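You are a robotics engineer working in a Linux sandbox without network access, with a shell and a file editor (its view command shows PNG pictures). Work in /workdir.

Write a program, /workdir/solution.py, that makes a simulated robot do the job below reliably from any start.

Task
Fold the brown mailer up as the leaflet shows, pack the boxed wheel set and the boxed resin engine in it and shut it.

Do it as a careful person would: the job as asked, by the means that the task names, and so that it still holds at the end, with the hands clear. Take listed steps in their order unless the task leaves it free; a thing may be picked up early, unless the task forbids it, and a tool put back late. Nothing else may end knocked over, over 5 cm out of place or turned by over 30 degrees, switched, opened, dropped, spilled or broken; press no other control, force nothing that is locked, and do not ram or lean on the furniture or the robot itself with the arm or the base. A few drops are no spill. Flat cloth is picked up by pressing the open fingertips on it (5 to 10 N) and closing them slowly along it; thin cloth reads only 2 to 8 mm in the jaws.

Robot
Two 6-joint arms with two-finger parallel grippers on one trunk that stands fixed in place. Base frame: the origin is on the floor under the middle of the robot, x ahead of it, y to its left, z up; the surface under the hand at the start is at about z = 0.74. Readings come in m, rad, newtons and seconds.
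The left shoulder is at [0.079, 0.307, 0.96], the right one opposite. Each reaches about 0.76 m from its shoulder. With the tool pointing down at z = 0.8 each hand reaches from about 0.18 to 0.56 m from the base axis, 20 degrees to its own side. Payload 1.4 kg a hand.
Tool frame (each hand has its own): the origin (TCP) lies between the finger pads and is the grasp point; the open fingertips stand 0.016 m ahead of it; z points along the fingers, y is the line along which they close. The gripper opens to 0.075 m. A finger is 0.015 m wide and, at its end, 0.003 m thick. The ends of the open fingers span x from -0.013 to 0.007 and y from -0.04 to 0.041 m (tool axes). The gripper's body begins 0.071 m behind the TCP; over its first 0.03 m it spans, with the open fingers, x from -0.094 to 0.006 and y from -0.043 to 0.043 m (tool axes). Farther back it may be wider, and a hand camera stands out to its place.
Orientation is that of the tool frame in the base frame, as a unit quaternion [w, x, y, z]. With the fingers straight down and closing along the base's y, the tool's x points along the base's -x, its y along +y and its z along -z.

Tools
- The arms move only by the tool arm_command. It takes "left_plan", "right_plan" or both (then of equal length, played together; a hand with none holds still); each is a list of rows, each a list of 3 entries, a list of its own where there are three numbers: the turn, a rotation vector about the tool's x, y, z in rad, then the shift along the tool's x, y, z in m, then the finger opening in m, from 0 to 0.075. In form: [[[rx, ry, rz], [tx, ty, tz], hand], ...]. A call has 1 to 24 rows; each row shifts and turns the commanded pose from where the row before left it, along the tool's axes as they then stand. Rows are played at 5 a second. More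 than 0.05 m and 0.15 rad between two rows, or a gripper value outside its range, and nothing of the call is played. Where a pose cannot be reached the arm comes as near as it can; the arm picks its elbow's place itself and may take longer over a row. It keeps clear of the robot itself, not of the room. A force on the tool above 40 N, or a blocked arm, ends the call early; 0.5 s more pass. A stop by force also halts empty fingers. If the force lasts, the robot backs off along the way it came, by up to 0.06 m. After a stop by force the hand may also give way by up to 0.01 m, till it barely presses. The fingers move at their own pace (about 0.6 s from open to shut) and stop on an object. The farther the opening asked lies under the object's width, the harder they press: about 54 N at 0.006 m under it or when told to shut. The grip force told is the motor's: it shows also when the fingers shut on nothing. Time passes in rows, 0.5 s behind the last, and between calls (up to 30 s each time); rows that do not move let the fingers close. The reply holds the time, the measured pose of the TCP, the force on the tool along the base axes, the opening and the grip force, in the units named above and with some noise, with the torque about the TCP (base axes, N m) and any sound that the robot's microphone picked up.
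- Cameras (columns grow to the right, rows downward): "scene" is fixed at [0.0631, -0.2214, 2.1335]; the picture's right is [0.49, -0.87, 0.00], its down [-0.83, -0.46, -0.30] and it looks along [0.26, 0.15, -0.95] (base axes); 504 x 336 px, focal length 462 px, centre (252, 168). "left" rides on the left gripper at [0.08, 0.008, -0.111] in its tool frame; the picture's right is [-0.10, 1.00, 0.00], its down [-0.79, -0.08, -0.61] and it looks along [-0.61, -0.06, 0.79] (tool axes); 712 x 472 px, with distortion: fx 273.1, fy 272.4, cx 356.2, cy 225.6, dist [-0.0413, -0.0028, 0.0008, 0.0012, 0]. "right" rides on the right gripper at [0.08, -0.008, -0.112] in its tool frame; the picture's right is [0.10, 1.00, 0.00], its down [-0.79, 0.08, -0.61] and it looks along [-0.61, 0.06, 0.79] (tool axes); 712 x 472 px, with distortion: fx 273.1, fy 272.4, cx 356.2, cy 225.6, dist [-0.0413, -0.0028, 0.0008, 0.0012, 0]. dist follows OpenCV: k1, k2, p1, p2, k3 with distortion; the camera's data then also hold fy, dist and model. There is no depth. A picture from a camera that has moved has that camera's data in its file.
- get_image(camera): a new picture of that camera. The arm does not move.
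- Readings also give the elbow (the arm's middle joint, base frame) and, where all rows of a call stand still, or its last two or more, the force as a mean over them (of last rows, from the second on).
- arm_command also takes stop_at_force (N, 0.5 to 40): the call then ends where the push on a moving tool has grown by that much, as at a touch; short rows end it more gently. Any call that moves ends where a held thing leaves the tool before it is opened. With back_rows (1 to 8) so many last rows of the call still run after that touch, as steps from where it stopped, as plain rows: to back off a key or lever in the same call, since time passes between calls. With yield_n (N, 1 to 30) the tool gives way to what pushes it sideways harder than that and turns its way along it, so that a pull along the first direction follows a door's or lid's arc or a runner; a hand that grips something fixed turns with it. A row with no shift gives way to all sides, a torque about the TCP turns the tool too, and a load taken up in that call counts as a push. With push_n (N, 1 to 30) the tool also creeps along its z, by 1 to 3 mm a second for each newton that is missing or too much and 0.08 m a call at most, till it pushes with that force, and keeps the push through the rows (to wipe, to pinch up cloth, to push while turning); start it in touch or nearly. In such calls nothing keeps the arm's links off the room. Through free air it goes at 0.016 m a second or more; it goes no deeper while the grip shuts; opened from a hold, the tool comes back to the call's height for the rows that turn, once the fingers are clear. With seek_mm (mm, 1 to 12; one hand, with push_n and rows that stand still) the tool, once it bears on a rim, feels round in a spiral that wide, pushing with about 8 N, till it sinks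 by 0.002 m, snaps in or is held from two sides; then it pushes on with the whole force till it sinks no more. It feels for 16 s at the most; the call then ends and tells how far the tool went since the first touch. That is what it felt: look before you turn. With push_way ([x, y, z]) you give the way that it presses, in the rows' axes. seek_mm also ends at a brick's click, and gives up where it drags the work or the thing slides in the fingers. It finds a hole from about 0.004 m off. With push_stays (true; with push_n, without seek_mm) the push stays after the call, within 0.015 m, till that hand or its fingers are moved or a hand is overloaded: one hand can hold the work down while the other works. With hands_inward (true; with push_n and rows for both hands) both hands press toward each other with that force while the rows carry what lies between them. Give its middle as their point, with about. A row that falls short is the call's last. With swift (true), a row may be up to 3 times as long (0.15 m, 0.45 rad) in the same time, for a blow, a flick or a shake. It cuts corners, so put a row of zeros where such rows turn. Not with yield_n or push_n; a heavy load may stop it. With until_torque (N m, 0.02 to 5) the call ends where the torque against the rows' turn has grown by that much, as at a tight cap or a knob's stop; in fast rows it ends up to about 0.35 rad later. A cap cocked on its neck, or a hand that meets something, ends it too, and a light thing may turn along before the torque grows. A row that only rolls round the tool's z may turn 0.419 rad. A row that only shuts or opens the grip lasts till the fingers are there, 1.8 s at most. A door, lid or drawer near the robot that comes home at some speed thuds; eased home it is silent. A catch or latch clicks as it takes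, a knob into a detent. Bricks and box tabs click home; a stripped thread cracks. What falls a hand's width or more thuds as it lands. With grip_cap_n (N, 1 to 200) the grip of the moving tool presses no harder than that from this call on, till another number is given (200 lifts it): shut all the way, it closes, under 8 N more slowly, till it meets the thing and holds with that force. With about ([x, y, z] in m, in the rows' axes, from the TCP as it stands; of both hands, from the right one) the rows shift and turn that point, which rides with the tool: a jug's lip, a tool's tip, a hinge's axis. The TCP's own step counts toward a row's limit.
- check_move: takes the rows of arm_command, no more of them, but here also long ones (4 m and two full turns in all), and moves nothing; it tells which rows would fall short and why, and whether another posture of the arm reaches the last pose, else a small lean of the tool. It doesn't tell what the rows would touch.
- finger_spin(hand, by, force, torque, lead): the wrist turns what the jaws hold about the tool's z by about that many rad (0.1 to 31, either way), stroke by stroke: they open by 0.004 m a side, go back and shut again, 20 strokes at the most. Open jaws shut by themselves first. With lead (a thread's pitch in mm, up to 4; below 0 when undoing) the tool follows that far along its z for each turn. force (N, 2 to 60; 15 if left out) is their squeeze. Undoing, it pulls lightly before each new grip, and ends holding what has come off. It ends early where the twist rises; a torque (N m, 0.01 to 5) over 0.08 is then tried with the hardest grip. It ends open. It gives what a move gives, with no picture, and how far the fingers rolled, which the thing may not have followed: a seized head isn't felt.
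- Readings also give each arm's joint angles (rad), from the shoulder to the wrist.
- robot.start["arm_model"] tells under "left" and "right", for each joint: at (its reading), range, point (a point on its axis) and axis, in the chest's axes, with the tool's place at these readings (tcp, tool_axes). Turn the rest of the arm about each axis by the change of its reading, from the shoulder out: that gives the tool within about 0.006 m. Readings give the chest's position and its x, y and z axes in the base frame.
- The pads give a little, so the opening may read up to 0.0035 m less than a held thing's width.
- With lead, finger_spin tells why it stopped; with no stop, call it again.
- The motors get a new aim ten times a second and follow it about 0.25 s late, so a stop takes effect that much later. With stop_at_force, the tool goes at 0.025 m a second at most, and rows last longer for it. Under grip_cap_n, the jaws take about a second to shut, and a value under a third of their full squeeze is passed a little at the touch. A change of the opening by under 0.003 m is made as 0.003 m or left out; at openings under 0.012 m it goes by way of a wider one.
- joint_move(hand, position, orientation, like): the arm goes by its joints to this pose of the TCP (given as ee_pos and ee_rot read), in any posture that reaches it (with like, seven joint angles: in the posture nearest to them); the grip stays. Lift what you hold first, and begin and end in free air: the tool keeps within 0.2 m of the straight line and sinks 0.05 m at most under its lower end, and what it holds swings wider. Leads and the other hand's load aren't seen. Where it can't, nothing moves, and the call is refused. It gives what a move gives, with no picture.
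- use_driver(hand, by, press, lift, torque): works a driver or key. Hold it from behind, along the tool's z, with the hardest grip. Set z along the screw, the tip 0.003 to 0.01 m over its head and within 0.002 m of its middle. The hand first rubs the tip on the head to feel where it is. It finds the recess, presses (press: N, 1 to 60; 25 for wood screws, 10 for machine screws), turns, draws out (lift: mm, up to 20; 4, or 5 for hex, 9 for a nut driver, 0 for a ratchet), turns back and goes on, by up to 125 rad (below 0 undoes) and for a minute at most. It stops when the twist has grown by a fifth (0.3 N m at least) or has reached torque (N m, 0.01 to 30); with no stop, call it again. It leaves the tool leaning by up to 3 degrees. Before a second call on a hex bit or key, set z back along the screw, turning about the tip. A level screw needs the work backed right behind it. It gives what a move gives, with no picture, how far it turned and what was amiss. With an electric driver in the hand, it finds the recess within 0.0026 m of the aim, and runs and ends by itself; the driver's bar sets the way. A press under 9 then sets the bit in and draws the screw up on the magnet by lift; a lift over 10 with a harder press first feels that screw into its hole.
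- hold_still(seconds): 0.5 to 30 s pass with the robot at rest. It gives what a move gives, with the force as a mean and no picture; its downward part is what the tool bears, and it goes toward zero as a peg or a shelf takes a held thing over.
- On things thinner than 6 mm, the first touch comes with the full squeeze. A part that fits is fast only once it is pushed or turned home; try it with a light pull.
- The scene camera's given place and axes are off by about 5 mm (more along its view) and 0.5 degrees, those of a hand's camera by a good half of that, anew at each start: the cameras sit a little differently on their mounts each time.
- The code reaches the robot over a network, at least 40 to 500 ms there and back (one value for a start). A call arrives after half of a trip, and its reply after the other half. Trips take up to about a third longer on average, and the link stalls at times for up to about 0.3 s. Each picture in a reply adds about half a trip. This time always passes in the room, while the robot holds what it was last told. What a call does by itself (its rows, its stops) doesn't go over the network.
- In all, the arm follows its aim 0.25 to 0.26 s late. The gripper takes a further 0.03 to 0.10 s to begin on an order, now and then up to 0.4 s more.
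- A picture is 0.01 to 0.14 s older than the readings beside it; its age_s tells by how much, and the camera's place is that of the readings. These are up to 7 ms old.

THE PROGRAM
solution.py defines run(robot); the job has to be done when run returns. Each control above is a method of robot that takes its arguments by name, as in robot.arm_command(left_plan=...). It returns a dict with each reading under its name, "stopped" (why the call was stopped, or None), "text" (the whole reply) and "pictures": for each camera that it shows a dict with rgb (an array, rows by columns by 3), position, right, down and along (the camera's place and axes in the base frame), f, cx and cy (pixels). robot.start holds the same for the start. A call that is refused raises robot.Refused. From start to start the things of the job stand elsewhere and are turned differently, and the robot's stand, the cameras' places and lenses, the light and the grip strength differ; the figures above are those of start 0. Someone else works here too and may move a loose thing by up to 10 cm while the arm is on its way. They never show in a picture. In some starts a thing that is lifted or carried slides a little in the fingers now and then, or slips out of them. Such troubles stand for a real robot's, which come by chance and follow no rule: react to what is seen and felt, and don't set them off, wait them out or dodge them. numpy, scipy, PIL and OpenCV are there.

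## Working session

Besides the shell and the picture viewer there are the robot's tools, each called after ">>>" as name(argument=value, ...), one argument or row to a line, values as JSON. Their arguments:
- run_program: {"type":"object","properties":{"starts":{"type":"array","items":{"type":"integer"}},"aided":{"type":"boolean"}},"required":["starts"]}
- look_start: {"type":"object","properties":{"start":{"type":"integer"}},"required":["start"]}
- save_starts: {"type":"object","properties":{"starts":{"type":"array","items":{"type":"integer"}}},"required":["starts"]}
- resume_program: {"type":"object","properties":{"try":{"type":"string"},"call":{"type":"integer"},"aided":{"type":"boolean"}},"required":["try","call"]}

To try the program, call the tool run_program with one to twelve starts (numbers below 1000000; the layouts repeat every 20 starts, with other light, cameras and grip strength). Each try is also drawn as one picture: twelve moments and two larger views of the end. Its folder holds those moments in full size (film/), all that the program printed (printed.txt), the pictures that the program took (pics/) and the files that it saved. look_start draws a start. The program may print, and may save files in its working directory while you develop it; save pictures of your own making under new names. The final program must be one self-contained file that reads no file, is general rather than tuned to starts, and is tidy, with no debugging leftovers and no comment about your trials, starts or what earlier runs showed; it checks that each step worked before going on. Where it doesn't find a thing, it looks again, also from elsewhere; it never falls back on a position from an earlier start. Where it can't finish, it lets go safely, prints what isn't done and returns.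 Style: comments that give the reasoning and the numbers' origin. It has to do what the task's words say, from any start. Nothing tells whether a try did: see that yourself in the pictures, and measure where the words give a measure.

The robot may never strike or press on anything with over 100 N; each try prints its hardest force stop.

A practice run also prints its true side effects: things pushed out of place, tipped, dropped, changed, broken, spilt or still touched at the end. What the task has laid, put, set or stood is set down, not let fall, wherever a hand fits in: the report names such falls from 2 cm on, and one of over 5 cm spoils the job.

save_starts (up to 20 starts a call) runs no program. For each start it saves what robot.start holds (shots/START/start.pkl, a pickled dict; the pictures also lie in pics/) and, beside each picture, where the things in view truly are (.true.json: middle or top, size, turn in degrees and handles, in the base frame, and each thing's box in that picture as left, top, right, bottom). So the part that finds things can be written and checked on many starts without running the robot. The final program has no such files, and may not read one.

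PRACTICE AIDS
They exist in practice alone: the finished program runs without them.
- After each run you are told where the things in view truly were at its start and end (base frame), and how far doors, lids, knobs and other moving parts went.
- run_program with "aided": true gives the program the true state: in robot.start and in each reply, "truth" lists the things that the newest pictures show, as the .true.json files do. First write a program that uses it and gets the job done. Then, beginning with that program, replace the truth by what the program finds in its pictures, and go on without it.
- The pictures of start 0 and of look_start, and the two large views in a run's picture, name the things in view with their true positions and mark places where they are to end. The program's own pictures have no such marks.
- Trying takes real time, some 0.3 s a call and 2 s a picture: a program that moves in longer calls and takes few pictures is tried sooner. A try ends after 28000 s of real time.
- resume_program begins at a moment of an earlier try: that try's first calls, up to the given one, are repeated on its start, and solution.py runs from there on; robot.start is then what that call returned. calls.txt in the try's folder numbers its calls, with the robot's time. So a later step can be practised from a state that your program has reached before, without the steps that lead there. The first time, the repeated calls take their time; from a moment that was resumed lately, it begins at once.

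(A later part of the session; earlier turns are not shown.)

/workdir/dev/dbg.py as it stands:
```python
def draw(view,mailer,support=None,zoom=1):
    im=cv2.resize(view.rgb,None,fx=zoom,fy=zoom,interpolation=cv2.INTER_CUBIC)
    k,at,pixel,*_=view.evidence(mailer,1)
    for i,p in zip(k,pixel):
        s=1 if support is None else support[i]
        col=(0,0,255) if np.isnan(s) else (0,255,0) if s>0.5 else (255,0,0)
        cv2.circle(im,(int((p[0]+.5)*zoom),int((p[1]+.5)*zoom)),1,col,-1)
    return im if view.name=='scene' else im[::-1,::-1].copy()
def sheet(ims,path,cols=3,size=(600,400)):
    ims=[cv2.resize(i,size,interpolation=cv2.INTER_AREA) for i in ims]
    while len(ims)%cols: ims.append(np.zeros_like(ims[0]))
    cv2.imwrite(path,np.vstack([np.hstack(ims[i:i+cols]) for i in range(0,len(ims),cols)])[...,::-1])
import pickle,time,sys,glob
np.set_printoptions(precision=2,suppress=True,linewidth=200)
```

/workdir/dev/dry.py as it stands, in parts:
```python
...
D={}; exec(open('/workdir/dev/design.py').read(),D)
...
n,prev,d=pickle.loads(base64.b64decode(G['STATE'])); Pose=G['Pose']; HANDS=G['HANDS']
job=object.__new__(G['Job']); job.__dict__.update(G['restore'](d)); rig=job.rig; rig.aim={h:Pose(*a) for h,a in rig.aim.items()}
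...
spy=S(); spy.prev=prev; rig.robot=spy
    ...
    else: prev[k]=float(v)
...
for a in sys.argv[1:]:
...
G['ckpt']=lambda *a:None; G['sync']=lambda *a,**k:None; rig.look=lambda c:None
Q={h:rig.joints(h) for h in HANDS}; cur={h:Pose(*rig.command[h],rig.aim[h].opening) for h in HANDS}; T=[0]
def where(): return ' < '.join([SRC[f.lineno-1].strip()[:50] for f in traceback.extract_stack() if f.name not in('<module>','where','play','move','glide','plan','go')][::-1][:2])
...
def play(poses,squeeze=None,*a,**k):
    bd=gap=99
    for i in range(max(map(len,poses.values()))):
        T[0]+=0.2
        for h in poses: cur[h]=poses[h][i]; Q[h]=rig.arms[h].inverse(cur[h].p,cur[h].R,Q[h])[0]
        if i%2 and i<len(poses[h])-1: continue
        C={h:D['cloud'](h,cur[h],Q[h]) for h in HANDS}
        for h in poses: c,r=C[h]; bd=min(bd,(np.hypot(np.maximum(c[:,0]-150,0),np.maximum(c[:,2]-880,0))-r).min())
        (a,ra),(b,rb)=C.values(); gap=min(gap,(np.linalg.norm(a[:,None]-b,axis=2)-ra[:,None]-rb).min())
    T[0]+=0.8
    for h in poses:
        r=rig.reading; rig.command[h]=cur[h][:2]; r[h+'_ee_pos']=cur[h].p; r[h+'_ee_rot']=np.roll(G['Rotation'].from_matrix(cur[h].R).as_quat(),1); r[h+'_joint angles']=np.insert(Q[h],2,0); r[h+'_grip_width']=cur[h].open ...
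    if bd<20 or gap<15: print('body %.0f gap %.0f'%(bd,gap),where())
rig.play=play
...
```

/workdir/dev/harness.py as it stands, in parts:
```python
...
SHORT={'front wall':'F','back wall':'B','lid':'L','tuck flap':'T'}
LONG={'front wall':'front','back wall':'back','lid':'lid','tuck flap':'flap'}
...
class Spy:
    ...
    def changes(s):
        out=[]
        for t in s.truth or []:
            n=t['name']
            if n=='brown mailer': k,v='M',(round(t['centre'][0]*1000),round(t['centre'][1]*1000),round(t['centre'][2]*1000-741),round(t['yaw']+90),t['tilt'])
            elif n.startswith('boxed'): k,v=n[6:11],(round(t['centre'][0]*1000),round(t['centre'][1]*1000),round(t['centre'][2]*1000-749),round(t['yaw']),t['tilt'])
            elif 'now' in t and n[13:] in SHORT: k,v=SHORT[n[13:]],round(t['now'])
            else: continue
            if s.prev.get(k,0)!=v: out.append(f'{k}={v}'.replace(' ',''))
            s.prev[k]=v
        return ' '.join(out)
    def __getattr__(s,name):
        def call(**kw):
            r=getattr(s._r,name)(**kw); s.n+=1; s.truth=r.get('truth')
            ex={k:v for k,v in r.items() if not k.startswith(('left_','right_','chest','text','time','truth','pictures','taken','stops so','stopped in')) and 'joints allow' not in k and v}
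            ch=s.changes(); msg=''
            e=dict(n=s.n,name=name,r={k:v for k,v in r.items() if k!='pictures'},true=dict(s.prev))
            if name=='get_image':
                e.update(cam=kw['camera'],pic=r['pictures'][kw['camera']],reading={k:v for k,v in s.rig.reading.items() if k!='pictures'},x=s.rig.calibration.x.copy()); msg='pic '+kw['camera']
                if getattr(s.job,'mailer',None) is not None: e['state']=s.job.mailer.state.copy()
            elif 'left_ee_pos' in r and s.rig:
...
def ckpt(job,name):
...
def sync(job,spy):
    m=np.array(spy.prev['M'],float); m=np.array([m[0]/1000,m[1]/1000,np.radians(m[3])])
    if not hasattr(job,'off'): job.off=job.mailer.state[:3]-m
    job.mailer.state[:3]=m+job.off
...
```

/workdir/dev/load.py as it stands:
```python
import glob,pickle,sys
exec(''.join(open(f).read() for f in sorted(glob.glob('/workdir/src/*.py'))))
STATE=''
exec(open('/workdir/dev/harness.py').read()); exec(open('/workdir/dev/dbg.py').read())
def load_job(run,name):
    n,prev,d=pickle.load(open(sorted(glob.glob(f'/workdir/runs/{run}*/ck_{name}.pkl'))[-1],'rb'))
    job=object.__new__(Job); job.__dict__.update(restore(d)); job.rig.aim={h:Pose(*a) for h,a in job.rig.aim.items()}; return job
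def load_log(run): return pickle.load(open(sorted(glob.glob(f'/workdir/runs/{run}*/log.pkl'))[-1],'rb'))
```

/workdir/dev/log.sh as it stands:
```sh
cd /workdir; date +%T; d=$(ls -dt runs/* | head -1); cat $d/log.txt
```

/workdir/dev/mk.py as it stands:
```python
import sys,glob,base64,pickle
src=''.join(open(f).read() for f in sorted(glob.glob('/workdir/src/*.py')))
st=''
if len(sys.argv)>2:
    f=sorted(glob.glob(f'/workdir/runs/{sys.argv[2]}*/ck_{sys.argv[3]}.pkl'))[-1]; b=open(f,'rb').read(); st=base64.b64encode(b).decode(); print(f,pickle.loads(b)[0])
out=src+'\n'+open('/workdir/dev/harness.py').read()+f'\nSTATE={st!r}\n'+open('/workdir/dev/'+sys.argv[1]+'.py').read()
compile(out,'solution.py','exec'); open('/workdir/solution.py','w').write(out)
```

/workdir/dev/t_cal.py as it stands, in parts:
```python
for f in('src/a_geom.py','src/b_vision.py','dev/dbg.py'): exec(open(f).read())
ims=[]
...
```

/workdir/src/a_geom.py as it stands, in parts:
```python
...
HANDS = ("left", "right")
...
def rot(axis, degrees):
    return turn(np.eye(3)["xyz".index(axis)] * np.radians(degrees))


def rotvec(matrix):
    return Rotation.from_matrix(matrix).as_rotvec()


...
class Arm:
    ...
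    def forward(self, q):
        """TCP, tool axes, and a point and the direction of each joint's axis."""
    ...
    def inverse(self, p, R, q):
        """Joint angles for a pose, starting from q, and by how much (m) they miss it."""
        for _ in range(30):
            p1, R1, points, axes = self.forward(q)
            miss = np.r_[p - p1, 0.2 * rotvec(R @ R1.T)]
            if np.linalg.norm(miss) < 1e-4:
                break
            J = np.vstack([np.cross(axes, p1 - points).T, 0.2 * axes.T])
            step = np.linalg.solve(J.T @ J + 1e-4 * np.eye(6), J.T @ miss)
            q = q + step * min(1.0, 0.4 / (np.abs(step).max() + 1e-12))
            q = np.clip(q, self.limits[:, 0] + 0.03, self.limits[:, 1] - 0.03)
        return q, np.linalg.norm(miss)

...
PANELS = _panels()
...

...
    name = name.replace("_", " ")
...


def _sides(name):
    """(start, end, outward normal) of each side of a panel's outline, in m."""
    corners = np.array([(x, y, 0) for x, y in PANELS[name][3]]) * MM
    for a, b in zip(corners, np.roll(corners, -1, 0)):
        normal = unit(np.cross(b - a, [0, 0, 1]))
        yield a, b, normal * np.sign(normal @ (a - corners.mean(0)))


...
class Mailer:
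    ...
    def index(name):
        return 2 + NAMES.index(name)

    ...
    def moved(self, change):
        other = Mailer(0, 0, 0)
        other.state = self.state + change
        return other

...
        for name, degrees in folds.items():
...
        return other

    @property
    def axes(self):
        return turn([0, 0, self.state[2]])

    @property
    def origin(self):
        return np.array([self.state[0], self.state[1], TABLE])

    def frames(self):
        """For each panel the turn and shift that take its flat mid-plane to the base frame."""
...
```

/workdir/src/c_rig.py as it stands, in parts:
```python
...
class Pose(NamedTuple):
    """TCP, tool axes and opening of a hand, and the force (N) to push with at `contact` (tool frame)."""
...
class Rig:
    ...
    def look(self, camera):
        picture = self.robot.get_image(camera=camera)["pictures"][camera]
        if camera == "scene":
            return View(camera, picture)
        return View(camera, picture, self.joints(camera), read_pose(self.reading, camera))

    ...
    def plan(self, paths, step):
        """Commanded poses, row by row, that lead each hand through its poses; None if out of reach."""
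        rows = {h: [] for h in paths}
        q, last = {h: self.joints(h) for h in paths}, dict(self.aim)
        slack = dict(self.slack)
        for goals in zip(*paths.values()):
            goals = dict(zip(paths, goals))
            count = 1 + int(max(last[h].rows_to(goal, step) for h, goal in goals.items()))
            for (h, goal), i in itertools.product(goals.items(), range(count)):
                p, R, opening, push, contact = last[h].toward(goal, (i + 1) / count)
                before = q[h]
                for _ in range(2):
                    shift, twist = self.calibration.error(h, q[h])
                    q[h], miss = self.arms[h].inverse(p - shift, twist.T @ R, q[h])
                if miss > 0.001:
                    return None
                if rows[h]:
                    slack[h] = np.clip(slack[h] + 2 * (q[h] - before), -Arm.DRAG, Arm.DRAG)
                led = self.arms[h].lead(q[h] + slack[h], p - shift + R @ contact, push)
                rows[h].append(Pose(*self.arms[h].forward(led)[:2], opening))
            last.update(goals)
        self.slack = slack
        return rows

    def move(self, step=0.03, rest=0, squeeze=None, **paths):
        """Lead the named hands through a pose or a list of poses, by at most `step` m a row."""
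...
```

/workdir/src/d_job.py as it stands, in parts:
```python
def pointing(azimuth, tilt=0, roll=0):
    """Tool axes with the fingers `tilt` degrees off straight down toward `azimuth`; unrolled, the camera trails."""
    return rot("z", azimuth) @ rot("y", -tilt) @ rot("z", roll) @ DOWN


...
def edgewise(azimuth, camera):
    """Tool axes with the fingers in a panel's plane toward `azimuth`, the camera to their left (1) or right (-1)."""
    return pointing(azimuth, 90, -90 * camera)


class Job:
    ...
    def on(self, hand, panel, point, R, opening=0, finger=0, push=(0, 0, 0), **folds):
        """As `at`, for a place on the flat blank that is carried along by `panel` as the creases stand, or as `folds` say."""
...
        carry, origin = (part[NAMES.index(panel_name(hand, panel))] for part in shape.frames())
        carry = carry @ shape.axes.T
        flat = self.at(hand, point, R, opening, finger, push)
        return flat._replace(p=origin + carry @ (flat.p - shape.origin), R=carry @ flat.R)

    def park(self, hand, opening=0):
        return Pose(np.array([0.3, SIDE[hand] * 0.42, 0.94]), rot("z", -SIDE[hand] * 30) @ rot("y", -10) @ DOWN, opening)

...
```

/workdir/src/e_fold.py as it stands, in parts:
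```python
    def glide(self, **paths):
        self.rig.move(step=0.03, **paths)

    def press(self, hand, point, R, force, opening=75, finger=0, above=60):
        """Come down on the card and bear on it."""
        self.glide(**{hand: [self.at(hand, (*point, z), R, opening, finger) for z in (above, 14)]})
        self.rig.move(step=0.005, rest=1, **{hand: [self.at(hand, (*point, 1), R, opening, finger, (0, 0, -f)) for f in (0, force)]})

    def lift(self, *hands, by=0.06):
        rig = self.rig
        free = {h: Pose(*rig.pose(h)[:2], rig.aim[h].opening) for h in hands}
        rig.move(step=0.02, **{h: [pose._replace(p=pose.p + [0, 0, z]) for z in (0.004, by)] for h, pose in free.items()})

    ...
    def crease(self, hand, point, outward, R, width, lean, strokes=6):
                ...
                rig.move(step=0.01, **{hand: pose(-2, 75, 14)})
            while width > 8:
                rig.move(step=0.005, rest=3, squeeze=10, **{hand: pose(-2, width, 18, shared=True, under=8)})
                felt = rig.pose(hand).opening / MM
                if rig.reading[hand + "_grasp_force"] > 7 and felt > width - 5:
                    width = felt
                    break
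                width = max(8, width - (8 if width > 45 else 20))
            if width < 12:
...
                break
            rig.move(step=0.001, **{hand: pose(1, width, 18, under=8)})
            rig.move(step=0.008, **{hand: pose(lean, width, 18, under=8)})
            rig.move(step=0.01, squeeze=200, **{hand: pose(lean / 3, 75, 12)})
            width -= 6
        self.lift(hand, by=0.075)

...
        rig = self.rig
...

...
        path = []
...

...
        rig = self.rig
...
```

```bash
cd /workdir && python3 - <<'E'
s=open('src/d_job.py').read()
old=s[s.index('        def full(name):'):s.index('        carry, origin =')]
s=s.replace(old,'''        shape = self.mailer.folded(hand, **folds)
''').replace('NAMES.index(full(panel))','NAMES.index(panel_name(hand, panel))')
open('src/d_job.py','w').write(s)
s=open('src/a_geom.py').read()
s=s.replace('''def _sides(name):''','''def panel_name(hand, name):
    """The full name of a panel; of a pair, the one on that hand's side."""
    name = name.replace("_", " ")
    return name if name in PANELS else f"{hand} {name}"


def _sides(name):''')
s=s.replace('''    @property
    def axes(self):''','''    def folded(self, hand, **folds):
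        other = self.moved(0)
        for name, degrees in folds.items():
            other[panel_name(hand, name)] = degrees
        return other

    @property
    def axes(self):''')
open('src/a_geom.py','w').write(s)
s=open('src/e_fold.py').read()
s+='''
    def take(self, hand, panel, point, R, opening=30, away=0.04):
        """Slide the open fingers over a panel and grip it by its faces."""
        rig = self.rig
        pose = self.on(hand, panel, (*point, 0), R, opening)
        near = pose._replace(p=pose.p - away * pose.R[:, 2])
        self.glide(**{hand: [near._replace(p=near.p + [0, 0, 0.05]), near]})
        rig.move(step=0.008, **{hand: pose})
        rig.move(step=0.005, rest=2, squeeze=200, **{hand: pose._replace(opening=0)})

    def bend(self, hand, panel, point, R, stages, down=5):
        """Lead a gripped panel through the given fold angles, bearing down so that the bottom stays on the table."""
        path = []
        for folds in stages:
            change = self.mailer.folded(hand, **folds).state - self.mailer.state
            count = 1 + int(np.degrees(np.abs(change).max()) / 15)
            for _ in range(count):
                self.mailer = self.mailer.moved(change / count)
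                path.append(self.on(hand, panel, (*point, 0), R, push=(0, 0, -down)))
        self.rig.move(step=0.01, rest=1, **{hand: path})

    def leave(self, hand, away=0.04, opening=0.03):
        """Open and draw back along the fingers, then up."""
        rig = self.rig
        pose = Pose(*rig.pose(hand)[:2], opening)
        rig.move(step=0.008, rest=1, **{hand: pose})
        pose = pose._replace(p=pose.p - away * pose.R[:, 2])
        rig.move(step=0.015, **{hand: [pose, pose._replace(p=pose.p + [0, 0, 0.05])]})
'''
s=s.replace('''            rig.move(step=0.001, **{hand: pose(1, width, 18, under=8)})
            rig.move(step=0.008, **{hand: pose(lean, width, 18 if width > 12 else 8, under=8)})
            rig.move(step=0.01, squeeze=200, **{hand: pose(lean / 3, 75, 12)})
            if width < 12:
                break
''','''            if width < 12:
                rig.move(step=0.01, squeeze=200, **{hand: pose(5, 60, 12)})
                break
            rig.move(step=0.001, **{hand: pose(1, width, 18, under=8)})
            rig.move(step=0.008, **{hand: pose(lean, width, 18, under=8)})
            rig.move(step=0.01, squeeze=200, **{hand: pose(lean / 3, 75, 12)})
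''')
open('src/e_fold.py','w').write(s)
s=open('dev/harness.py').read()
s+='''    for k,v in SHORT.items():
        if v in spy.prev: job.mailer[LONG[k]]=spy.prev[v]
'''
open('dev/harness.py','w').write(s)
s=open('dev/dry.py').read()
s=s.replace("G['ckpt']=lambda","G['sync'](job,spy)\nfor a in sys.argv[1:]:\n    if a[:2]=='x=': job.mailer.state[0]=float(a[2:])\nG['ckpt']=lambda")
open('dev/dry.py','w').write(s)
E
cat > dev/x1.py <<'E'
def experiment(job,spy):
    rig=job.rig; at=job.at
    spy.verbose=True
    h='left'
    sync(job,spy)
    g=('back ear',(82,118),edgewise(-102,-1))
    job.take(h,*g)
    job.bend(h,*g,[dict(back=30,back_ear=62)])
    job.bend(h,*g,[dict(back=62,back_ear=62)])
    job.bend(h,*g,[dict(back=27,back_ear=60)],2)
    job.leave(h); ckpt(job,'b1')
    sync(job,spy)
    job.press('right',(0,175),pointing(-90,10),15)
    g=('back ear',(91,129),edgewise(-124,-1))
    job.take(h,*g,24)
    for B,e in((55,55),(80,25),(90,0),(115,-4),(136,-10),(90,0),(85,60),(85,112),(80,62)):
        job.bend(h,*g,[dict(back=B,back_ear=e)])
    job.leave(h); job.lift('right'); job.glide(**{k:job.park(k) for k in HANDS}); rig.look('scene')
E
python3 dev/mk.py x1 035 left && python3 dev/dry.py | head -8
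```

```text
/workdir/runs/035_start16/ck_left.pkl 68
UNREACHABLE [['j4:11', 'j4:20']] self.glide(**{hand: [near._replace(p=near.p + [0,  < job.take(h,*g)
UNREACHABLE [['j4:10', 'j4:20']] self.glide(**{hand: [near._replace(p=near.p + [0,  < job.take(h,*g,24)
dry ok, 60 s
```

```bash
cd /workdir && python3 - <<'E'
s=open('src/a_geom.py').read()
old=s[s.index('        for _ in range(30):\n            p1, R1'):s.index('        return q, np.linalg.norm(miss)')]
s=s.replace(old,'''        low, high = (self.limits + [0.03, -0.03]).T
        for _ in range(30):
            p1, R1, points, axes = self.forward(q)
            miss = np.r_[p - p1, 0.2 * rotvec(R @ R1.T)]
            J = np.vstack([np.cross(axes, p1 - points).T, 0.2 * axes.T])
            J = J * np.where(J.T @ miss > 0, q < high, q > low)
            step = np.linalg.solve(J.T @ J + 1e-4 * np.eye(6), J.T @ miss)
            if np.abs(step).max() < 2e-4:
                break
            q = np.clip(q + step * min(1.0, 0.4 / np.abs(step).max()), low, high)
''')
open('src/a_geom.py','w').write(s)
s=open('src/c_rig.py').read()
s=s.replace('''                if miss > 0.001:
''','''                # Fast rows are in free air, where the nearest pose will do.
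                if miss > (0.02 if step > 0.014 else 0.0015):
''')
open('src/c_rig.py','w').write(s)
E
python3 dev/mk.py x1 035 left && python3 dev/dry.py | head -8
```

```text
/workdir/runs/035_start16/ck_left.pkl 68
dry ok, 64 s
```

>>> resume_program(
  try="035_start16",
  call=68,
  aided=true,
)

```text
start 16: the program ran to its end; ended at 184 s after 21 calls; force stops 0; side effects: swap mailer lid is still touched; swap mailer flap is still touched; swap mailer right dust is still touched; swap mailer left back ear is still touched; swap mailer left dust is still touched; picture: runs/036_start16/film.png
truly, at the start (base frame, m): brown mailer middle [0.39, -0.045, 0.741], turned -90.0 degrees; boxed wheel set middle [0.571, 0.189, 0.749], turned -130.0 degrees; brown mailer inside top [0.394, -0.045, 0.743], turned -90.0 degrees; boxed resin engine middle [0.573, -0.282, 0.749], turned -49.0 degrees; brown mailer right inner wall middle [0.39, -0.239, 0.741], turned to 0.0 degrees (shut 90.0, open 0.0); brown mailer right wall top middle [0.39, -0.205, 0.741], turned to 0.0 degrees (shut 90.0, open 0.0); brown mailer right front ear middle [0.303, -0.16, 0.741], turned to -0.0 degrees (shut 90.0, open 0.0); brown mailer left inner wall middle [0.389, 0.149, 0.741], turned to 0.0 degrees (shut 90.0, open 0.0); folded blue t-shirt middle [0.56, 0.653, 0.771], turned -89.0 degrees; brown mailer right outer wall middle [0.39, -0.17, 0.741], turned to -0.0 degrees (shut 90.0, open 0.0); folded blue t-shirt middle [0.563, 0.657, 0.75], turned -91.0 degrees; brown mailer left wall top middle [0.389, 0.115, 0.741], turned to 0.0 degrees (shut 90.0, open 0.0)
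truly, at the end (base frame, m): brown mailer middle [0.383, -0.089, 0.746], turned -57.0 degrees; boxed wheel set middle [0.571, 0.189, 0.749], turned -130.0 degrees; brown mailer inside top [0.387, -0.086, 0.748], turned -57.0 degrees; boxed resin engine middle [0.573, -0.282, 0.749], turned -49.0 degrees; brown mailer left back ear middle [0.365, 0.013, 0.786], turned to 73.6 degrees (shut 90.0, open 0.0); brown mailer left outer wall middle [0.315, 0.016, 0.753], turned to -0.1 degrees (shut 90.0, open 0.0); brown mailer left lid wing middle [0.37, -0.009, 0.859], turned to -95.5 degrees (shut 90.0, open 0.0); brown mailer right wall top middle [0.47, -0.222, 0.742], turned to -0.0 degrees (shut 90.0, open 0.0); brown mailer right inner wall middle [0.489, -0.251, 0.742], turned to 0.4 degrees (shut 90.0, open 0.0); brown mailer right front ear middle [0.373, -0.232, 0.742], turned to 2.9 degrees (shut 90.0, open 0.0); brown mailer left wall top middle [0.296, 0.045, 0.755], turned to -0.0 degrees (shut 90.0, open 0.0); brown mailer right outer wall middle [0.451, -0.193, 0.741], turned to 3.1 degrees (shut 90.0, open 0.0); brown mailer left inner wall middle [0.277, 0.074, 0.757], turned to 0.0 degrees (shut 90.0, open 0.0); brown mailer lid middle [0.404, -0.08, 0.834], turned to 74.1 degrees (shut 90.0, open 0.0); brown mailer back wall middle [0.437, -0.055, 0.777], turned to 77.2 degrees (shut 90.0, open 0.0); brown mailer left front ear middle [0.248, -0.04, 0.753], turned to 0.4 degrees (shut 90.0, open 0.0)
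truly, parts that move: brown mailer right inner wall turns from 90 (shut) to 0 (open) degrees: 0 at the start, 0 to 0.9 on the way, 0.4 at the end; brown mailer right wall top turns from 90 (shut) to 0 (open) degrees: 0 at the start, -0.3 to 0.5 on the way, -0 at the end; brown mailer right front ear turns from 90 (shut) to 0 (open) degrees: -0 at the start, -0 to 2.9 on the way, 2.9 at the end; brown mailer left inner wall turns from 90 (shut) to 0 (open) degrees: 0 at the start, 0 to 0 on the way, 0 at the end; brown mailer right outer wall turns from 90 (shut) to 0 (open) degrees: -0 at the start, -1.9 to 3.1 on the way, 3.1 at the end; brown mailer left wall top turns from 90 (shut) to 0 (open) degrees: 0 at the start, 0 to 0 on the way, -0 at the end; brown mailer left outer wall turns from 90 (shut) to 0 (open) degrees: 0 at the start, -0.1 to 0.6 on the way, -0.1 at the end; brown mailer left front ear turns from 90 (shut) to 0 (open) degrees: 0 at the start, 0 to 0.5 on the way, 0.4 at the end
EXC
```

```bash
sh /workdir/dev/log.sh
```

```text
12:55:42
69  L 88,112,66|88,139,51 F-0.1,0.0,0.6 g31/0  
70  L 82,91,32|82,117,17 F-0.0,-0.1,0.4 g31/0  
71  L 81,103,23 F0.4,0.7,0.8 g2/57 M=(371,-44,1,2,0) 
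72  L 63,105,29 F-0.1,0.8,-2.9 g2/57 M=(370,-43,0,4,0) lbe=62 B=29 
73  L 42,107,28 F-1.1,1.0,-2.6 g2/57 M=(368,-42,0,4,0) lbe=61 B=60 
74  L 64,106,30 F0.2,0.1,-0.8 g2/56 M=(367,-42,0,2,0) B=26 
75  L 61,93,34|68,120,21 F0.1,0.3,0.6 g30/0 lbe=60 B=24 
76  L 53,110,121|60,137,108 F-0.1,0.1,0.1 g30/0  
CKPT b1 76
77  R -38,175,16|37,175,16 F0.3,0.2,-1.4 g75/0  
78  R -41,175,-0|34,175,-1 F-0.2,0.1,-13.9 g75/0 M=(366,-42,1,2,0) 
79  L 84,115,90|89,136,79 F-0.2,-0.7,-1.1 g24/0  
80  L 72,99,49|77,120,38 F0.0,0.3,0.7 g24/0  
81  L 74,108,43 F0.5,0.5,0.7 g2/57  
82  L 50,112,43 F-0.4,1.3,-2.4 g2/57 ri=1 lbe=55 ro=-1 B=54 
83  L 47,126,33 F-1.3,2.4,-1.5 g2/57 ri=0 lbe=26 ro=0 lw=-1 B=79 
84  L 56,130,31 F0.0,1.0,-4.0 g2/57 M=(365,-42,1,3,0) lbe=1 lw=-22 rw=-10 B=87 
85  L 38,131,29 F1.2,-0.9,-5.4 g2/57 M=(360,-41,1,4,0) lbe=-4 rbe=-11 lw=-25 rw=-76 B=111 
86  L 29,130,24 F1.7,-1.3,-6.4 g2/57 M=(360,-41,1,4,1) ri=1 lbe=-10 ro=-2 rbe=-8 lw=-28 rw=-75 
87  L 49,131,30 F0.5,1.3,-4.2 g3/57 M=(360,-41,1,4,0) lbe=-5 ro=-1 lo=1 rbe=-6 lw=-11 rw=-42 B=94 
88  L 13,105,34 F3.8,-0.3,-8.2 g2/57 M=(354,-53,0,6,0) lbe=54 ri=0 ro=0 lo=0 lw=-73 rw=-75 
89  L -12,53,50 F12.9,3.9,-17.9 g2/57 M=(383,-89,5,33,3) lbe=74 lw=-96 rfe=3 ro=3 L=74 B=77 {'stopped': 'stopped in row 13 (left hand): the arm was blocked; the commanded pose is now the measured one'}
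[('experiment', 'job.bend(h,*g,[dict(back=B,back_ear=e)])'), ('bend', 'self.rig.move(step=0.01, rest=1, **{hand: path})'), ('move', 'self.play({h: rows + rows[-1:] * rest for h, rows in poses.i'), ('play', 'raise Trouble(f"a move ended early: {stop}")')] Trouble('a move ended early: stopped in row 13 (left hand): the arm was blocked; the commanded pose is now the measured one')
CKPT end 89
```

```bash
cd /workdir && ls runs/036_start16/film && python3 - <<'E'
from PIL import Image
import glob
fs=sorted(glob.glob('runs/036_start16/film/*'))
print(Image.open(fs[0]).size, Image.open('runs/036_start16/film.png').size)
E
```

```text
00_65s.png
01_72s.png
02_84s.png
03_89s.png
04_101s.png
05_108s.png
06_122s.png
07_130s.png
08_147s.png
09_156s.png
10_177s.png
11_184s.png
(640, 400) (1280, 1000)
```

View /workdir/runs/036_start16/film.png

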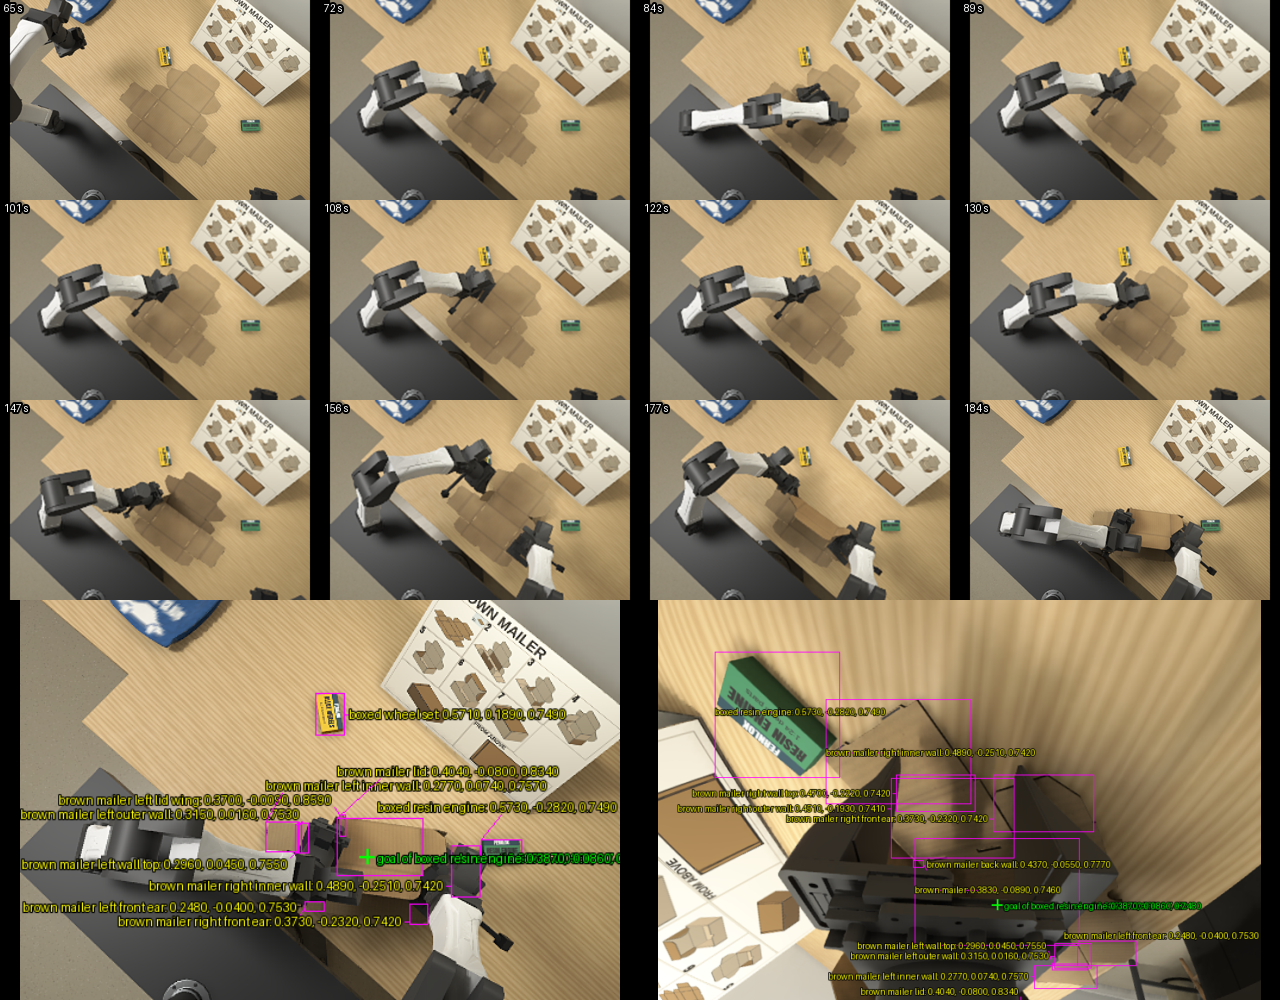

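```bash
cd /workdir && python3 - <<'E'
s=open('dev/dry.py').read()
s=s.replace("    if bd<20 or gap<15:","""    hits=[h[0]+':%s:%.0f(%s@%.0f)'%(k,*v) for h in HANDS for k,v in D['clear'](rig.aim[h]._replace(opening=max(rig.aim[h].opening,0.003)),job.mailer,lim=5).items() if v[2]>42]
    if hits and hits!=LAST[0]: print('near',*hits,where()[-50:])
    LAST[0]=hits
    if bd<20 or gap<15:""").replace("T=[0]","T=[0]; LAST=[0]")
open('dev/dry.py','w').write(s)
E
cat > dev/x1.py <<'E'
def experiment(job,spy):
    rig=job.rig; at=job.at
    spy.verbose=True
    h='left'
    sync(job,spy)
    job.press('right',(0,190),pointing(-90,35),15)
    g=('back ear',(91,129),edgewise(-123,-1))
    job.take(h,*g,24)
    for B,e in((55,55),(80,25),(90,0),(115,-4),(138,-10),(90,0),(85,60),(85,112),(80,62)):
        job.bend(h,*g,[dict(back=B,back_ear=e)])
    job.leave(h); job.lift('right'); job.glide(**{k:job.park(k) for k in HANDS}); rig.look('scene')
E
python3 dev/mk.py x1 036 b1 && python3 dev/dry.py | head -12
```

```text
/workdir/runs/036_start16/ck_b1.pkl 76
near l:lw:4(u+1@65)  path}) < job.bend(h,*g,[dict(back=B,back_ear=e)])
near l:lw:0(u-1@68)  path}) < job.bend(h,*g,[dict(back=B,back_ear=e)])
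near l:lw:1(u-1@67)  path}) < job.bend(h,*g,[dict(back=B,back_ear=e)])
near l:lw:0(u-1@68)  path}) < job.bend(h,*g,[dict(back=B,back_ear=e)])
dry ok, 46 s
```

>>> resume_program(
  try="036_start16",
  call=76,
  aided=true,
)

```text
start 16: the program ran to its end; ended at 196 s after 19 calls; force stops 0; side effects: none; picture: runs/037_start16/film.png
truly, at the start (base frame, m): brown mailer middle [0.39, -0.045, 0.741], turned -90.0 degrees; boxed wheel set middle [0.571, 0.189, 0.749], turned -130.0 degrees; brown mailer inside top [0.394, -0.045, 0.743], turned -90.0 degrees; boxed resin engine middle [0.573, -0.282, 0.749], turned -49.0 degrees; brown mailer right inner wall middle [0.39, -0.239, 0.741], turned to 0.0 degrees (shut 90.0, open 0.0); brown mailer right wall top middle [0.39, -0.205, 0.741], turned to 0.0 degrees (shut 90.0, open 0.0); brown mailer right front ear middle [0.303, -0.16, 0.741], turned to -0.0 degrees (shut 90.0, open 0.0); brown mailer left inner wall middle [0.389, 0.149, 0.741], turned to 0.0 degrees (shut 90.0, open 0.0); folded blue t-shirt middle [0.56, 0.653, 0.771], turned -89.0 degrees; brown mailer right outer wall middle [0.39, -0.17, 0.741], turned to -0.0 degrees (shut 90.0, open 0.0); folded blue t-shirt middle [0.563, 0.657, 0.75], turned -91.0 degrees; brown mailer left wall top middle [0.389, 0.115, 0.741], turned to 0.0 degrees (shut 90.0, open 0.0)
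truly, at the end (base frame, m): brown mailer middle [0.363, -0.042, 0.742], turned -87.0 degrees; boxed wheel set middle [0.571, 0.189, 0.749], turned -130.0 degrees; brown mailer inside top [0.367, -0.041, 0.743], turned -87.0 degrees; boxed resin engine middle [0.573, -0.282, 0.749], turned -49.0 degrees; brown mailer right inner wall middle [0.373, -0.236, 0.741], turned to 0.1 degrees (shut 90.0, open 0.0); brown mailer right wall top middle [0.371, -0.201, 0.742], turned to -0.2 degrees (shut 90.0, open 0.0); brown mailer right front ear middle [0.282, -0.161, 0.742], turned to 0.1 degrees (shut 90.0, open 0.0); brown mailer right outer wall middle [0.37, -0.167, 0.742], turned to 0.0 degrees (shut 90.0, open 0.0); brown mailer left inner wall middle [0.352, 0.152, 0.743], turned to 0.0 degrees (shut 90.0, open 0.0); brown mailer right lid wing middle [0.477, -0.141, 0.847], turned to 0.2 degrees (shut 90.0, open 0.0); brown mailer right back ear middle [0.439, -0.153, 0.768], turned to -1.2 degrees (shut 90.0, open 0.0); brown mailer left wall top middle [0.354, 0.118, 0.742], turned to -0.0 degrees (shut 90.0, open 0.0); folded blue t-shirt middle [0.56, 0.653, 0.771], turned -89.0 degrees; brown mailer left outer wall middle [0.356, 0.083, 0.742], turned to 0.6 degrees (shut 90.0, open 0.0); brown mailer left lid wing middle [0.47, 0.069, 0.845], turned to -11.6 degrees (shut 90.0, open 0.0); brown mailer left front ear middle [0.27, 0.068, 0.742], turned to 0.5 degrees (shut 90.0, open 0.0)
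truly, parts that move: brown mailer right inner wall turns from 90 (shut) to 0 (open) degrees: 0 at the start, 0 to 1 on the way, 0.1 at the end; brown mailer right wall top turns from 90 (shut) to 0 (open) degrees: 0 at the start, -0.2 to 0.6 on the way, -0.2 at the end; brown mailer right front ear turns from 90 (shut) to 0 (open) degrees: -0 at the start, -0 to 0.2 on the way, 0.1 at the end; brown mailer left inner wall turns from 90 (shut) to 0 (open) degrees: 0 at the start, 0 to 0 on the way, 0 at the end; brown mailer right outer wall turns from 90 (shut) to 0 (open) degrees: -0 at the start, -2.2 to 0.3 on the way, 0 at the end; brown mailer left wall top turns from 90 (shut) to 0 (open) degrees: 0 at the start, 0 to 0 on the way, -0 at the end; brown mailer right back ear turns from 90 (shut) to 0 (open) degrees: 0.1 at the start, -1.2 to 0.1 on the way, -1.2 at the end; brown mailer left outer wall turns from 90 (shut) to 0 (open) degrees: 0.3 at the start, 0 to 0.6 on the way, 0.6 at the end
```

```bash
sh /workdir/dev/log.sh
```

```text
13:00:36
77  R -40,191,16|35,191,15 F0.6,-0.7,-1.8 g75/0  
78  R -40,192,0|35,192,0 F-0.1,-0.4,-14.7 g75/0 M=(366,-42,1,2,0) 
79  L 83,115,88|88,136,77 F-0.2,-0.3,-0.5 g24/0  
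80  L 72,99,50|77,120,39 F0.3,-0.1,0.3 g24/0  
81  L 73,108,43 F0.5,0.5,0.8 g2/57  
82  L 50,112,43 F-0.6,1.0,-2.3 g2/57 lbe=55 B=55 
83  L 45,126,32 F-1.2,2.0,-1.8 g2/57 M=(365,-42,1,3,0) lbe=26 B=79 
84  L 56,130,30 F-0.3,1.6,-3.4 g2/57 lbe=0 lw=-20 B=89 
85  L 42,129,28 F-0.7,1.9,-2.2 g2/57 M=(363,-42,1,3,0) lbe=-4 lw=-24 
86  L 32,129,23 F-0.9,1.7,-2.8 g2/57 M=(362,-42,1,3,1) ri=1 lbe=-10 rt=1 lo=1 ro=-2 lw=-29 rbe=-1 
87  L 53,131,31 F0.5,0.6,-4.4 g2/57 M=(362,-42,1,3,0) ri=0 lbe=-1 rt=0 ro=0 lw=-19 B=88 
88  L 22,111,34 F-1.1,1.1,-2.8 g2/57 lbe=59 lw=-12 B=84 
89  L 20,78,36 F0.3,-0.3,-4.6 g2/57 M=(363,-42,0,3,0) lbe=111 L=-1 
90  L 26,111,37 F-1.3,1.1,-2.3 g2/57 lbe=61 B=79 
91  L 16,101,35|30,127,32 F0.7,-0.5,-0.6 g30/0 M=(363,-42,1,3,0) lbe=55 B=64 
92  L -5,112,116|9,139,114 F-0.4,0.2,-0.0 g30/0  
93  R -41,190,62|34,189,62 F0.1,-0.0,-1.0 g75/0  
94  L -59,466,184 F0.2,-0.2,-0.1 R -89,374,185 F0.2,-0.0,-1.2  
95 pic scene  
CKPT end 95
```

```bash
cd /workdir && cat > dev/d1.py <<'E'
exec(open('/workdir/dev/load.py').read())
for e in load_log('037'):
    if e['n'] in(84,85,86,87,90,91,95):
        T={t['name']:t for t in e['r']['truth']}
        M=e['true']['M']; R=rot('z',M[3]); s=''
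        for n,t in T.items():
            if any(k in n for k in('back','lid','flap')):
                c=R.T@(np.array(t['centre'])*1000-[M[0],M[1],741.4]); s+=' %s %.0f(r%.0f,now%.0f)'%(n[13:],np.degrees(np.arctan2(c[2],c[0]-56.5)),np.hypot(c[2],c[0]-56.5),t['now'])
        print(e['n'],s)
E
python3 dev/d1.py
```

```text
84  left back ear 87(r31,now0) left lid wing 85(r119,now-20) right back ear 91(r31,now0) back wall 89(r32,now89) right lid wing 89(r119,now0)
85  left back ear 108(r30,now-4) left lid wing 108(r119,now-24) right back ear 112(r30,now0) right lid wing 113(r118,now0)
86  left back ear 127(r31,now-10) left lid wing 130(r119,now-29) right back ear 131(r31,now-1) right lid wing 135(r119,now0)
87  left back ear 87(r31,now-1) left lid wing 85(r119,now-19) right back ear 85(r31,now-1) back wall 87(r32,now88) right lid wing 88(r119,now0)
90  left back ear 116(r37,now61) left lid wing 76(r118,now-12) right back ear 77(r30,now-1) back wall 80(r32,now79)
91  left back ear 99(r37,now55) right back ear 63(r30,now-1) left lid wing 62(r118,now-12) back wall 65(r32,now64)
95  right lid wing 64(r118,now0) right back ear 63(r30,now-1) left lid wing 62(r118,now-12)
```

```bash
cd /workdir && python3 - <<'E'
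s=open('dev/harness.py').read()
s=s.replace('''            s.prev[k]=v
        return''','''            s.prev[k]=v
        T={t['name'][13:]:t for t in s.truth or []}
        for k,wall,sg in(('B','back',1),('F','front',-1)):
            ears=[T[n] for n in T if n.endswith(wall+' ear')]
            if wall+' wall' not in T and ears and 'M' in s.prev:
                M=s.prev['M']; t=ears[0]; c=rot('z',M[3]).T@(np.array(t['centre'])*1000-[M[0],M[1],741+M[2]])
                if len(ears)>1: c2=rot('z',M[3]).T@(np.array(ears[1]['centre'])*1000-[M[0],M[1],741+M[2]])
                a=lambda c,t:np.degrees(np.arctan2(c[2],sg*c[0]-56.5)-np.arctan2(25*np.sin(np.radians(t['now'])),30))
                v=round(a(c,t) if len(ears)<2 else (a(c,t)+a(c2,ears[1]))/2)
                if abs(v-s.prev.get(k,0))>4: out.append(f'{k}~{v}'); s.prev[k]=v
        return''')
open('dev/harness.py','w').write(s)
E
cat > dev/x1.py <<'E'
def experiment(job,spy):
    rig=job.rig; at=job.at
    h='left'
    sync(job,spy)
    job.press('right',(0,190),pointing(-90,35),15)
    g=('back ear',(91,129),edgewise(-123,-1))
    for k in range(3):
        sync(job,spy)
        job.take(h,*g,24)
        job.bend(h,*g,[dict(back=80,back_ear=25),dict(back=90,back_ear=0),dict(back=115,back_ear=-4)])
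        spy.verbose=True
        job.bend(h,*g,[dict(back=138 if k<2 else 150,back_ear=-10)],8)
        if k==0: spy.hold_still(seconds=20)
        if k==1:
            for i in range(3): job.bend(h,*g,[dict(back=85,back_ear=0),dict(back=138,back_ear=-10)],8)
        job.bend(h,*g,[dict(back=90,back_ear=0),dict(back=85,back_ear=60),dict(back=85,back_ear=115),dict(back=76,back_ear=60)])
        job.leave(h)
        spy.verbose=False
    job.lift('right'); job.glide(**{k:job.park(k) for k in HANDS}); rig.look('scene')
E
python3 dev/mk.py x1 037 end && python3 dev/dry.py | grep -v 'l:lw:[0-9]([a-z0-9@+-]*) [^l]' | head -12
```

```text
/workdir/runs/037_start16/ck_end.pkl 95
near l:lw:-0(u+1@68) job.bend(h,*g,[dict(back=138 if k<2 else 150,back_
near l:lw:-0(u+1@68) job.bend(h,*g,[dict(back=138 if k<2 else 150,back_
near l:lw:-0(u+1@68) job.bend(h,*g,[dict(back=138 if k<2 else 150,back_
dry ok, 113 s
```

>>> resume_program(
  try="037_start16",
  call=95,
  aided=true,
)

```text
start 16: the program ran to its end; ended at 329 s after 42 calls; force stops 0; side effects: none; picture: runs/038_start16/film.png
truly, at the start (base frame, m): brown mailer middle [0.39, -0.045, 0.741], turned -90.0 degrees; boxed wheel set middle [0.571, 0.189, 0.749], turned -130.0 degrees; brown mailer inside top [0.394, -0.045, 0.743], turned -90.0 degrees; boxed resin engine middle [0.573, -0.282, 0.749], turned -49.0 degrees; brown mailer right inner wall middle [0.39, -0.239, 0.741], turned to 0.0 degrees (shut 90.0, open 0.0); brown mailer right wall top middle [0.39, -0.205, 0.741], turned to 0.0 degrees (shut 90.0, open 0.0); brown mailer right front ear middle [0.303, -0.16, 0.741], turned to -0.0 degrees (shut 90.0, open 0.0); brown mailer left inner wall middle [0.389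, 0.149, 0.741], turned to 0.0 degrees (shut 90.0, open 0.0); folded blue t-shirt middle [0.56, 0.653, 0.771], turned -89.0 degrees; brown mailer right outer wall middle [0.39, -0.17, 0.741], turned to -0.0 degrees (shut 90.0, open 0.0); folded blue t-shirt middle [0.563, 0.657, 0.75], turned -91.0 degrees; brown mailer left wall top middle [0.389, 0.115, 0.741], turned to 0.0 degrees (shut 90.0, open 0.0)
truly, at the end (base frame, m): brown mailer middle [0.362, -0.041, 0.742], turned -87.0 degrees; boxed wheel set middle [0.571, 0.189, 0.749], turned -130.0 degrees; brown mailer inside top [0.366, -0.041, 0.743], turned -87.0 degrees; boxed resin engine middle [0.573, -0.282, 0.749], turned -49.0 degrees; brown mailer right inner wall middle [0.373, -0.235, 0.741], turned to 0.1 degrees (shut 90.0, open 0.0); brown mailer right wall top middle [0.371, -0.201, 0.742], turned to -0.2 degrees (shut 90.0, open 0.0); brown mailer right front ear middle [0.282, -0.161, 0.742], turned to 0.1 degrees (shut 90.0, open 0.0); brown mailer right lid wing middle [0.454, -0.142, 0.856], turned to 0.2 degrees (shut 90.0, open 0.0); brown mailer right outer wall middle [0.369, -0.166, 0.742], turned to 0.0 degrees (shut 90.0, open 0.0); brown mailer left inner wall middle [0.351, 0.152, 0.742], turned to -0.0 degrees (shut 90.0, open 0.0); brown mailer right back ear middle [0.433, -0.152, 0.771], turned to -1.1 degrees (shut 90.0, open 0.0); brown mailer left wall top middle [0.353, 0.118, 0.742], turned to -0.0 degrees (shut 90.0, open 0.0); folded blue t-shirt middle [0.56, 0.653, 0.771], turned -89.0 degrees; brown mailer left lid wing middle [0.446, 0.068, 0.855], turned to -11.7 degrees (shut 90.0, open 0.0); brown mailer left outer wall middle [0.355, 0.083, 0.742], turned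 to 0.2 degrees (shut 90.0, open 0.0); brown mailer left front ear middle [0.269, 0.068, 0.742], turned to 1.0 degrees (shut 90.0, open 0.0)
truly, parts that move: brown mailer right inner wall turns from 90 (shut) to 0 (open) degrees: 0 at the start, 0 to 1.9 on the way, 0.1 at the end; brown mailer right wall top turns from 90 (shut) to 0 (open) degrees: 0 at the start, -0.2 to 1.1 on the way, -0.2 at the end; brown mailer right front ear turns from 90 (shut) to 0 (open) degrees: -0 at the start, -0 to 0.2 on the way, 0.1 at the end; brown mailer left inner wall turns from 90 (shut) to 0 (open) degrees: 0 at the start, 0 to 0 on the way, -0 at the end; brown mailer right outer wall turns from 90 (shut) to 0 (open) degrees: -0 at the start, -4 to 0.1 on the way, 0 at the end; brown mailer left wall top turns from 90 (shut) to 0 (open) degrees: 0 at the start, 0 to 0 on the way, -0 at the end; brown mailer left back ear turns from 90 (shut) to 0 (open) degrees: 60.4 at the start, -10.4 to 111.3 on the way, 54.8 at the end; brown mailer left lid wing turns from 90 (shut) to 0 (open) degrees: 0.7 at the start, -28.9 to 0.7 on the way, -11.7 at the end
```

```bash
sh /workdir/dev/log.sh
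```

```text
13:08:18
102  L 33,131,25 F-0.2,0.3,-7.4 g2/57 M=(362,-42,1,3,0) lbe=-9 ro=-1 rbe=-2 B~136 
103  rbe=-3 
104  L 26,111,38 F-0.1,0.2,-5.4 g2/57 lbe=60 ro=0 rbe=-1 B=85 
105  L 33,111,43 F-0.6,0.0,-4.6 g2/57 B=76 
106  L 33,111,43 F-0.6,0.0,-4.7 g2/57  
107  L 26,99,44|41,125,41 F-0.5,0.0,0.1 g30/0 lbe=55 
108  L 4,115,123|19,141,120 F0.0,-0.4,-0.3 g30/0  
113  L 34,130,25 F-1.1,1.2,-6.7 g2/57 ri=1 lbe=-9 ro=-2 lw=-18 rbe=-2 B~136 
114  L 34,130,25 F-0.4,0.9,-7.0 g2/57 M=(362,-42,2,3,1) lbe=-10 rt=1 ro=-3 lw=-16 lfe=1 
115  L 34,130,25 F-0.7,0.8,-7.0 g2/57 M=(362,-42,1,3,1) lbe=-9 ro=-2 rbe=-3 
116  L 34,130,25 F-0.5,0.9,-7.3 g2/57 M=(362,-42,2,3,1) lbe=-10 ro=-3 lw=-11 rbe=-2 
117  L 33,130,25 F-0.5,0.9,-7.3 g2/57 rbe=-3 
118  L 33,130,25 F-0.0,0.6,-7.9 g2/57 M=(363,-42,2,3,1) ri=2 ro=-4 rbe=-2 
119  L 33,130,25 F-0.2,0.6,-7.8 g2/57 rbe=-3 
120  L 27,110,39 F-0.4,0.4,-5.3 g2/57 M=(363,-42,1,3,0) ri=0 lbe=60 rt=0 ro=-1 rbe=-1 B=86 
121  L 35,111,44 F-0.8,-0.3,-4.6 g2/57 ro=0 B=77 
122  L 35,111,44 F-0.8,-0.3,-4.6 g2/58  
123  L 28,98,46|43,124,43 F-0.3,-0.2,0.1 g30/0 lbe=55 
124  L 7,115,122|21,141,119 F-1.6,0.9,2.4 g30/0 L=0 
129  L 29,130,20 F0.4,1.0,-7.2 g3/57 M=(362,-41,1,3,0) lbe=-7 lo=0 lw=-16 rbe=-9 B~142 
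130  L 26,110,37 F-1.5,1.3,-3.0 g2/57 lbe=60 lw=-12 rbe=-1 B=85 
131  L 33,111,41 F-1.5,0.7,-2.8 g2/57 B=76 
132  L 34,111,41 F-1.5,0.7,-2.7 g2/57  
133  L 27,100,42|41,126,39 F-0.1,-0.2,0.1 g30/0 lbe=55 
134  L 7,115,121|21,141,117 F-1.6,0.8,2.1 g30/0  
CKPT end 137
```

```bash
cd /workdir && sed -i "s/'037'/'038'/; s/in(84,85,86,87,90,91,95)/in(102,103,107,108,119,123,124,129,133,134)/" dev/d1.py && python3 dev/d1.py
```

```text
102  left back ear 129(r31,now-9) left lid wing 134(r119,now-12) right back ear 132(r30,now-2) right lid wing 136(r119,now0)
103  left back ear 129(r31,now-9) left lid wing 134(r119,now-12) right back ear 132(r30,now-3) right lid wing 136(r119,now0)
107  left back ear 111(r37,now55) left lid wing 74(r118,now-12) right back ear 74(r31,now-1) back wall 76(r32,now76)
108  left lid wing 74(r118,now-12) right back ear 74(r31,now-1) left back ear 111(r37,now55) lid 76(r118,now-1) right lid wing 76(r118,now0)
119  left back ear 131(r31,now-10) left lid wing 135(r119,now-11) right back ear 130(r33,now-3) right lid wing 135(r121,now0)
123  left back ear 112(r37,now55) left lid wing 75(r118,now-11) right back ear 76(r31,now-1) back wall 78(r31,now77)
124  left lid wing 75(r118,now-11) right back ear 76(r31,now-1) left back ear 112(r37,now55) lid 77(r118,now-0) right lid wing 77(r119,now0)
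129  left back ear 135(r30,now-7) left lid wing 140(r119,now-16) right back ear 133(r30,now-9) right lid wing 143(r118,now0)
133  left back ear 111(r37,now55) left lid wing 74(r118,now-12) right back ear 74(r31,now-1) back wall 76(r32,now76)
134  left lid wing 74(r118,now-12) right back ear 74(r31,now-1) left back ear 111(r37,now55) lid 76(r118,now-0) right lid wing 75(r118,now0)
```

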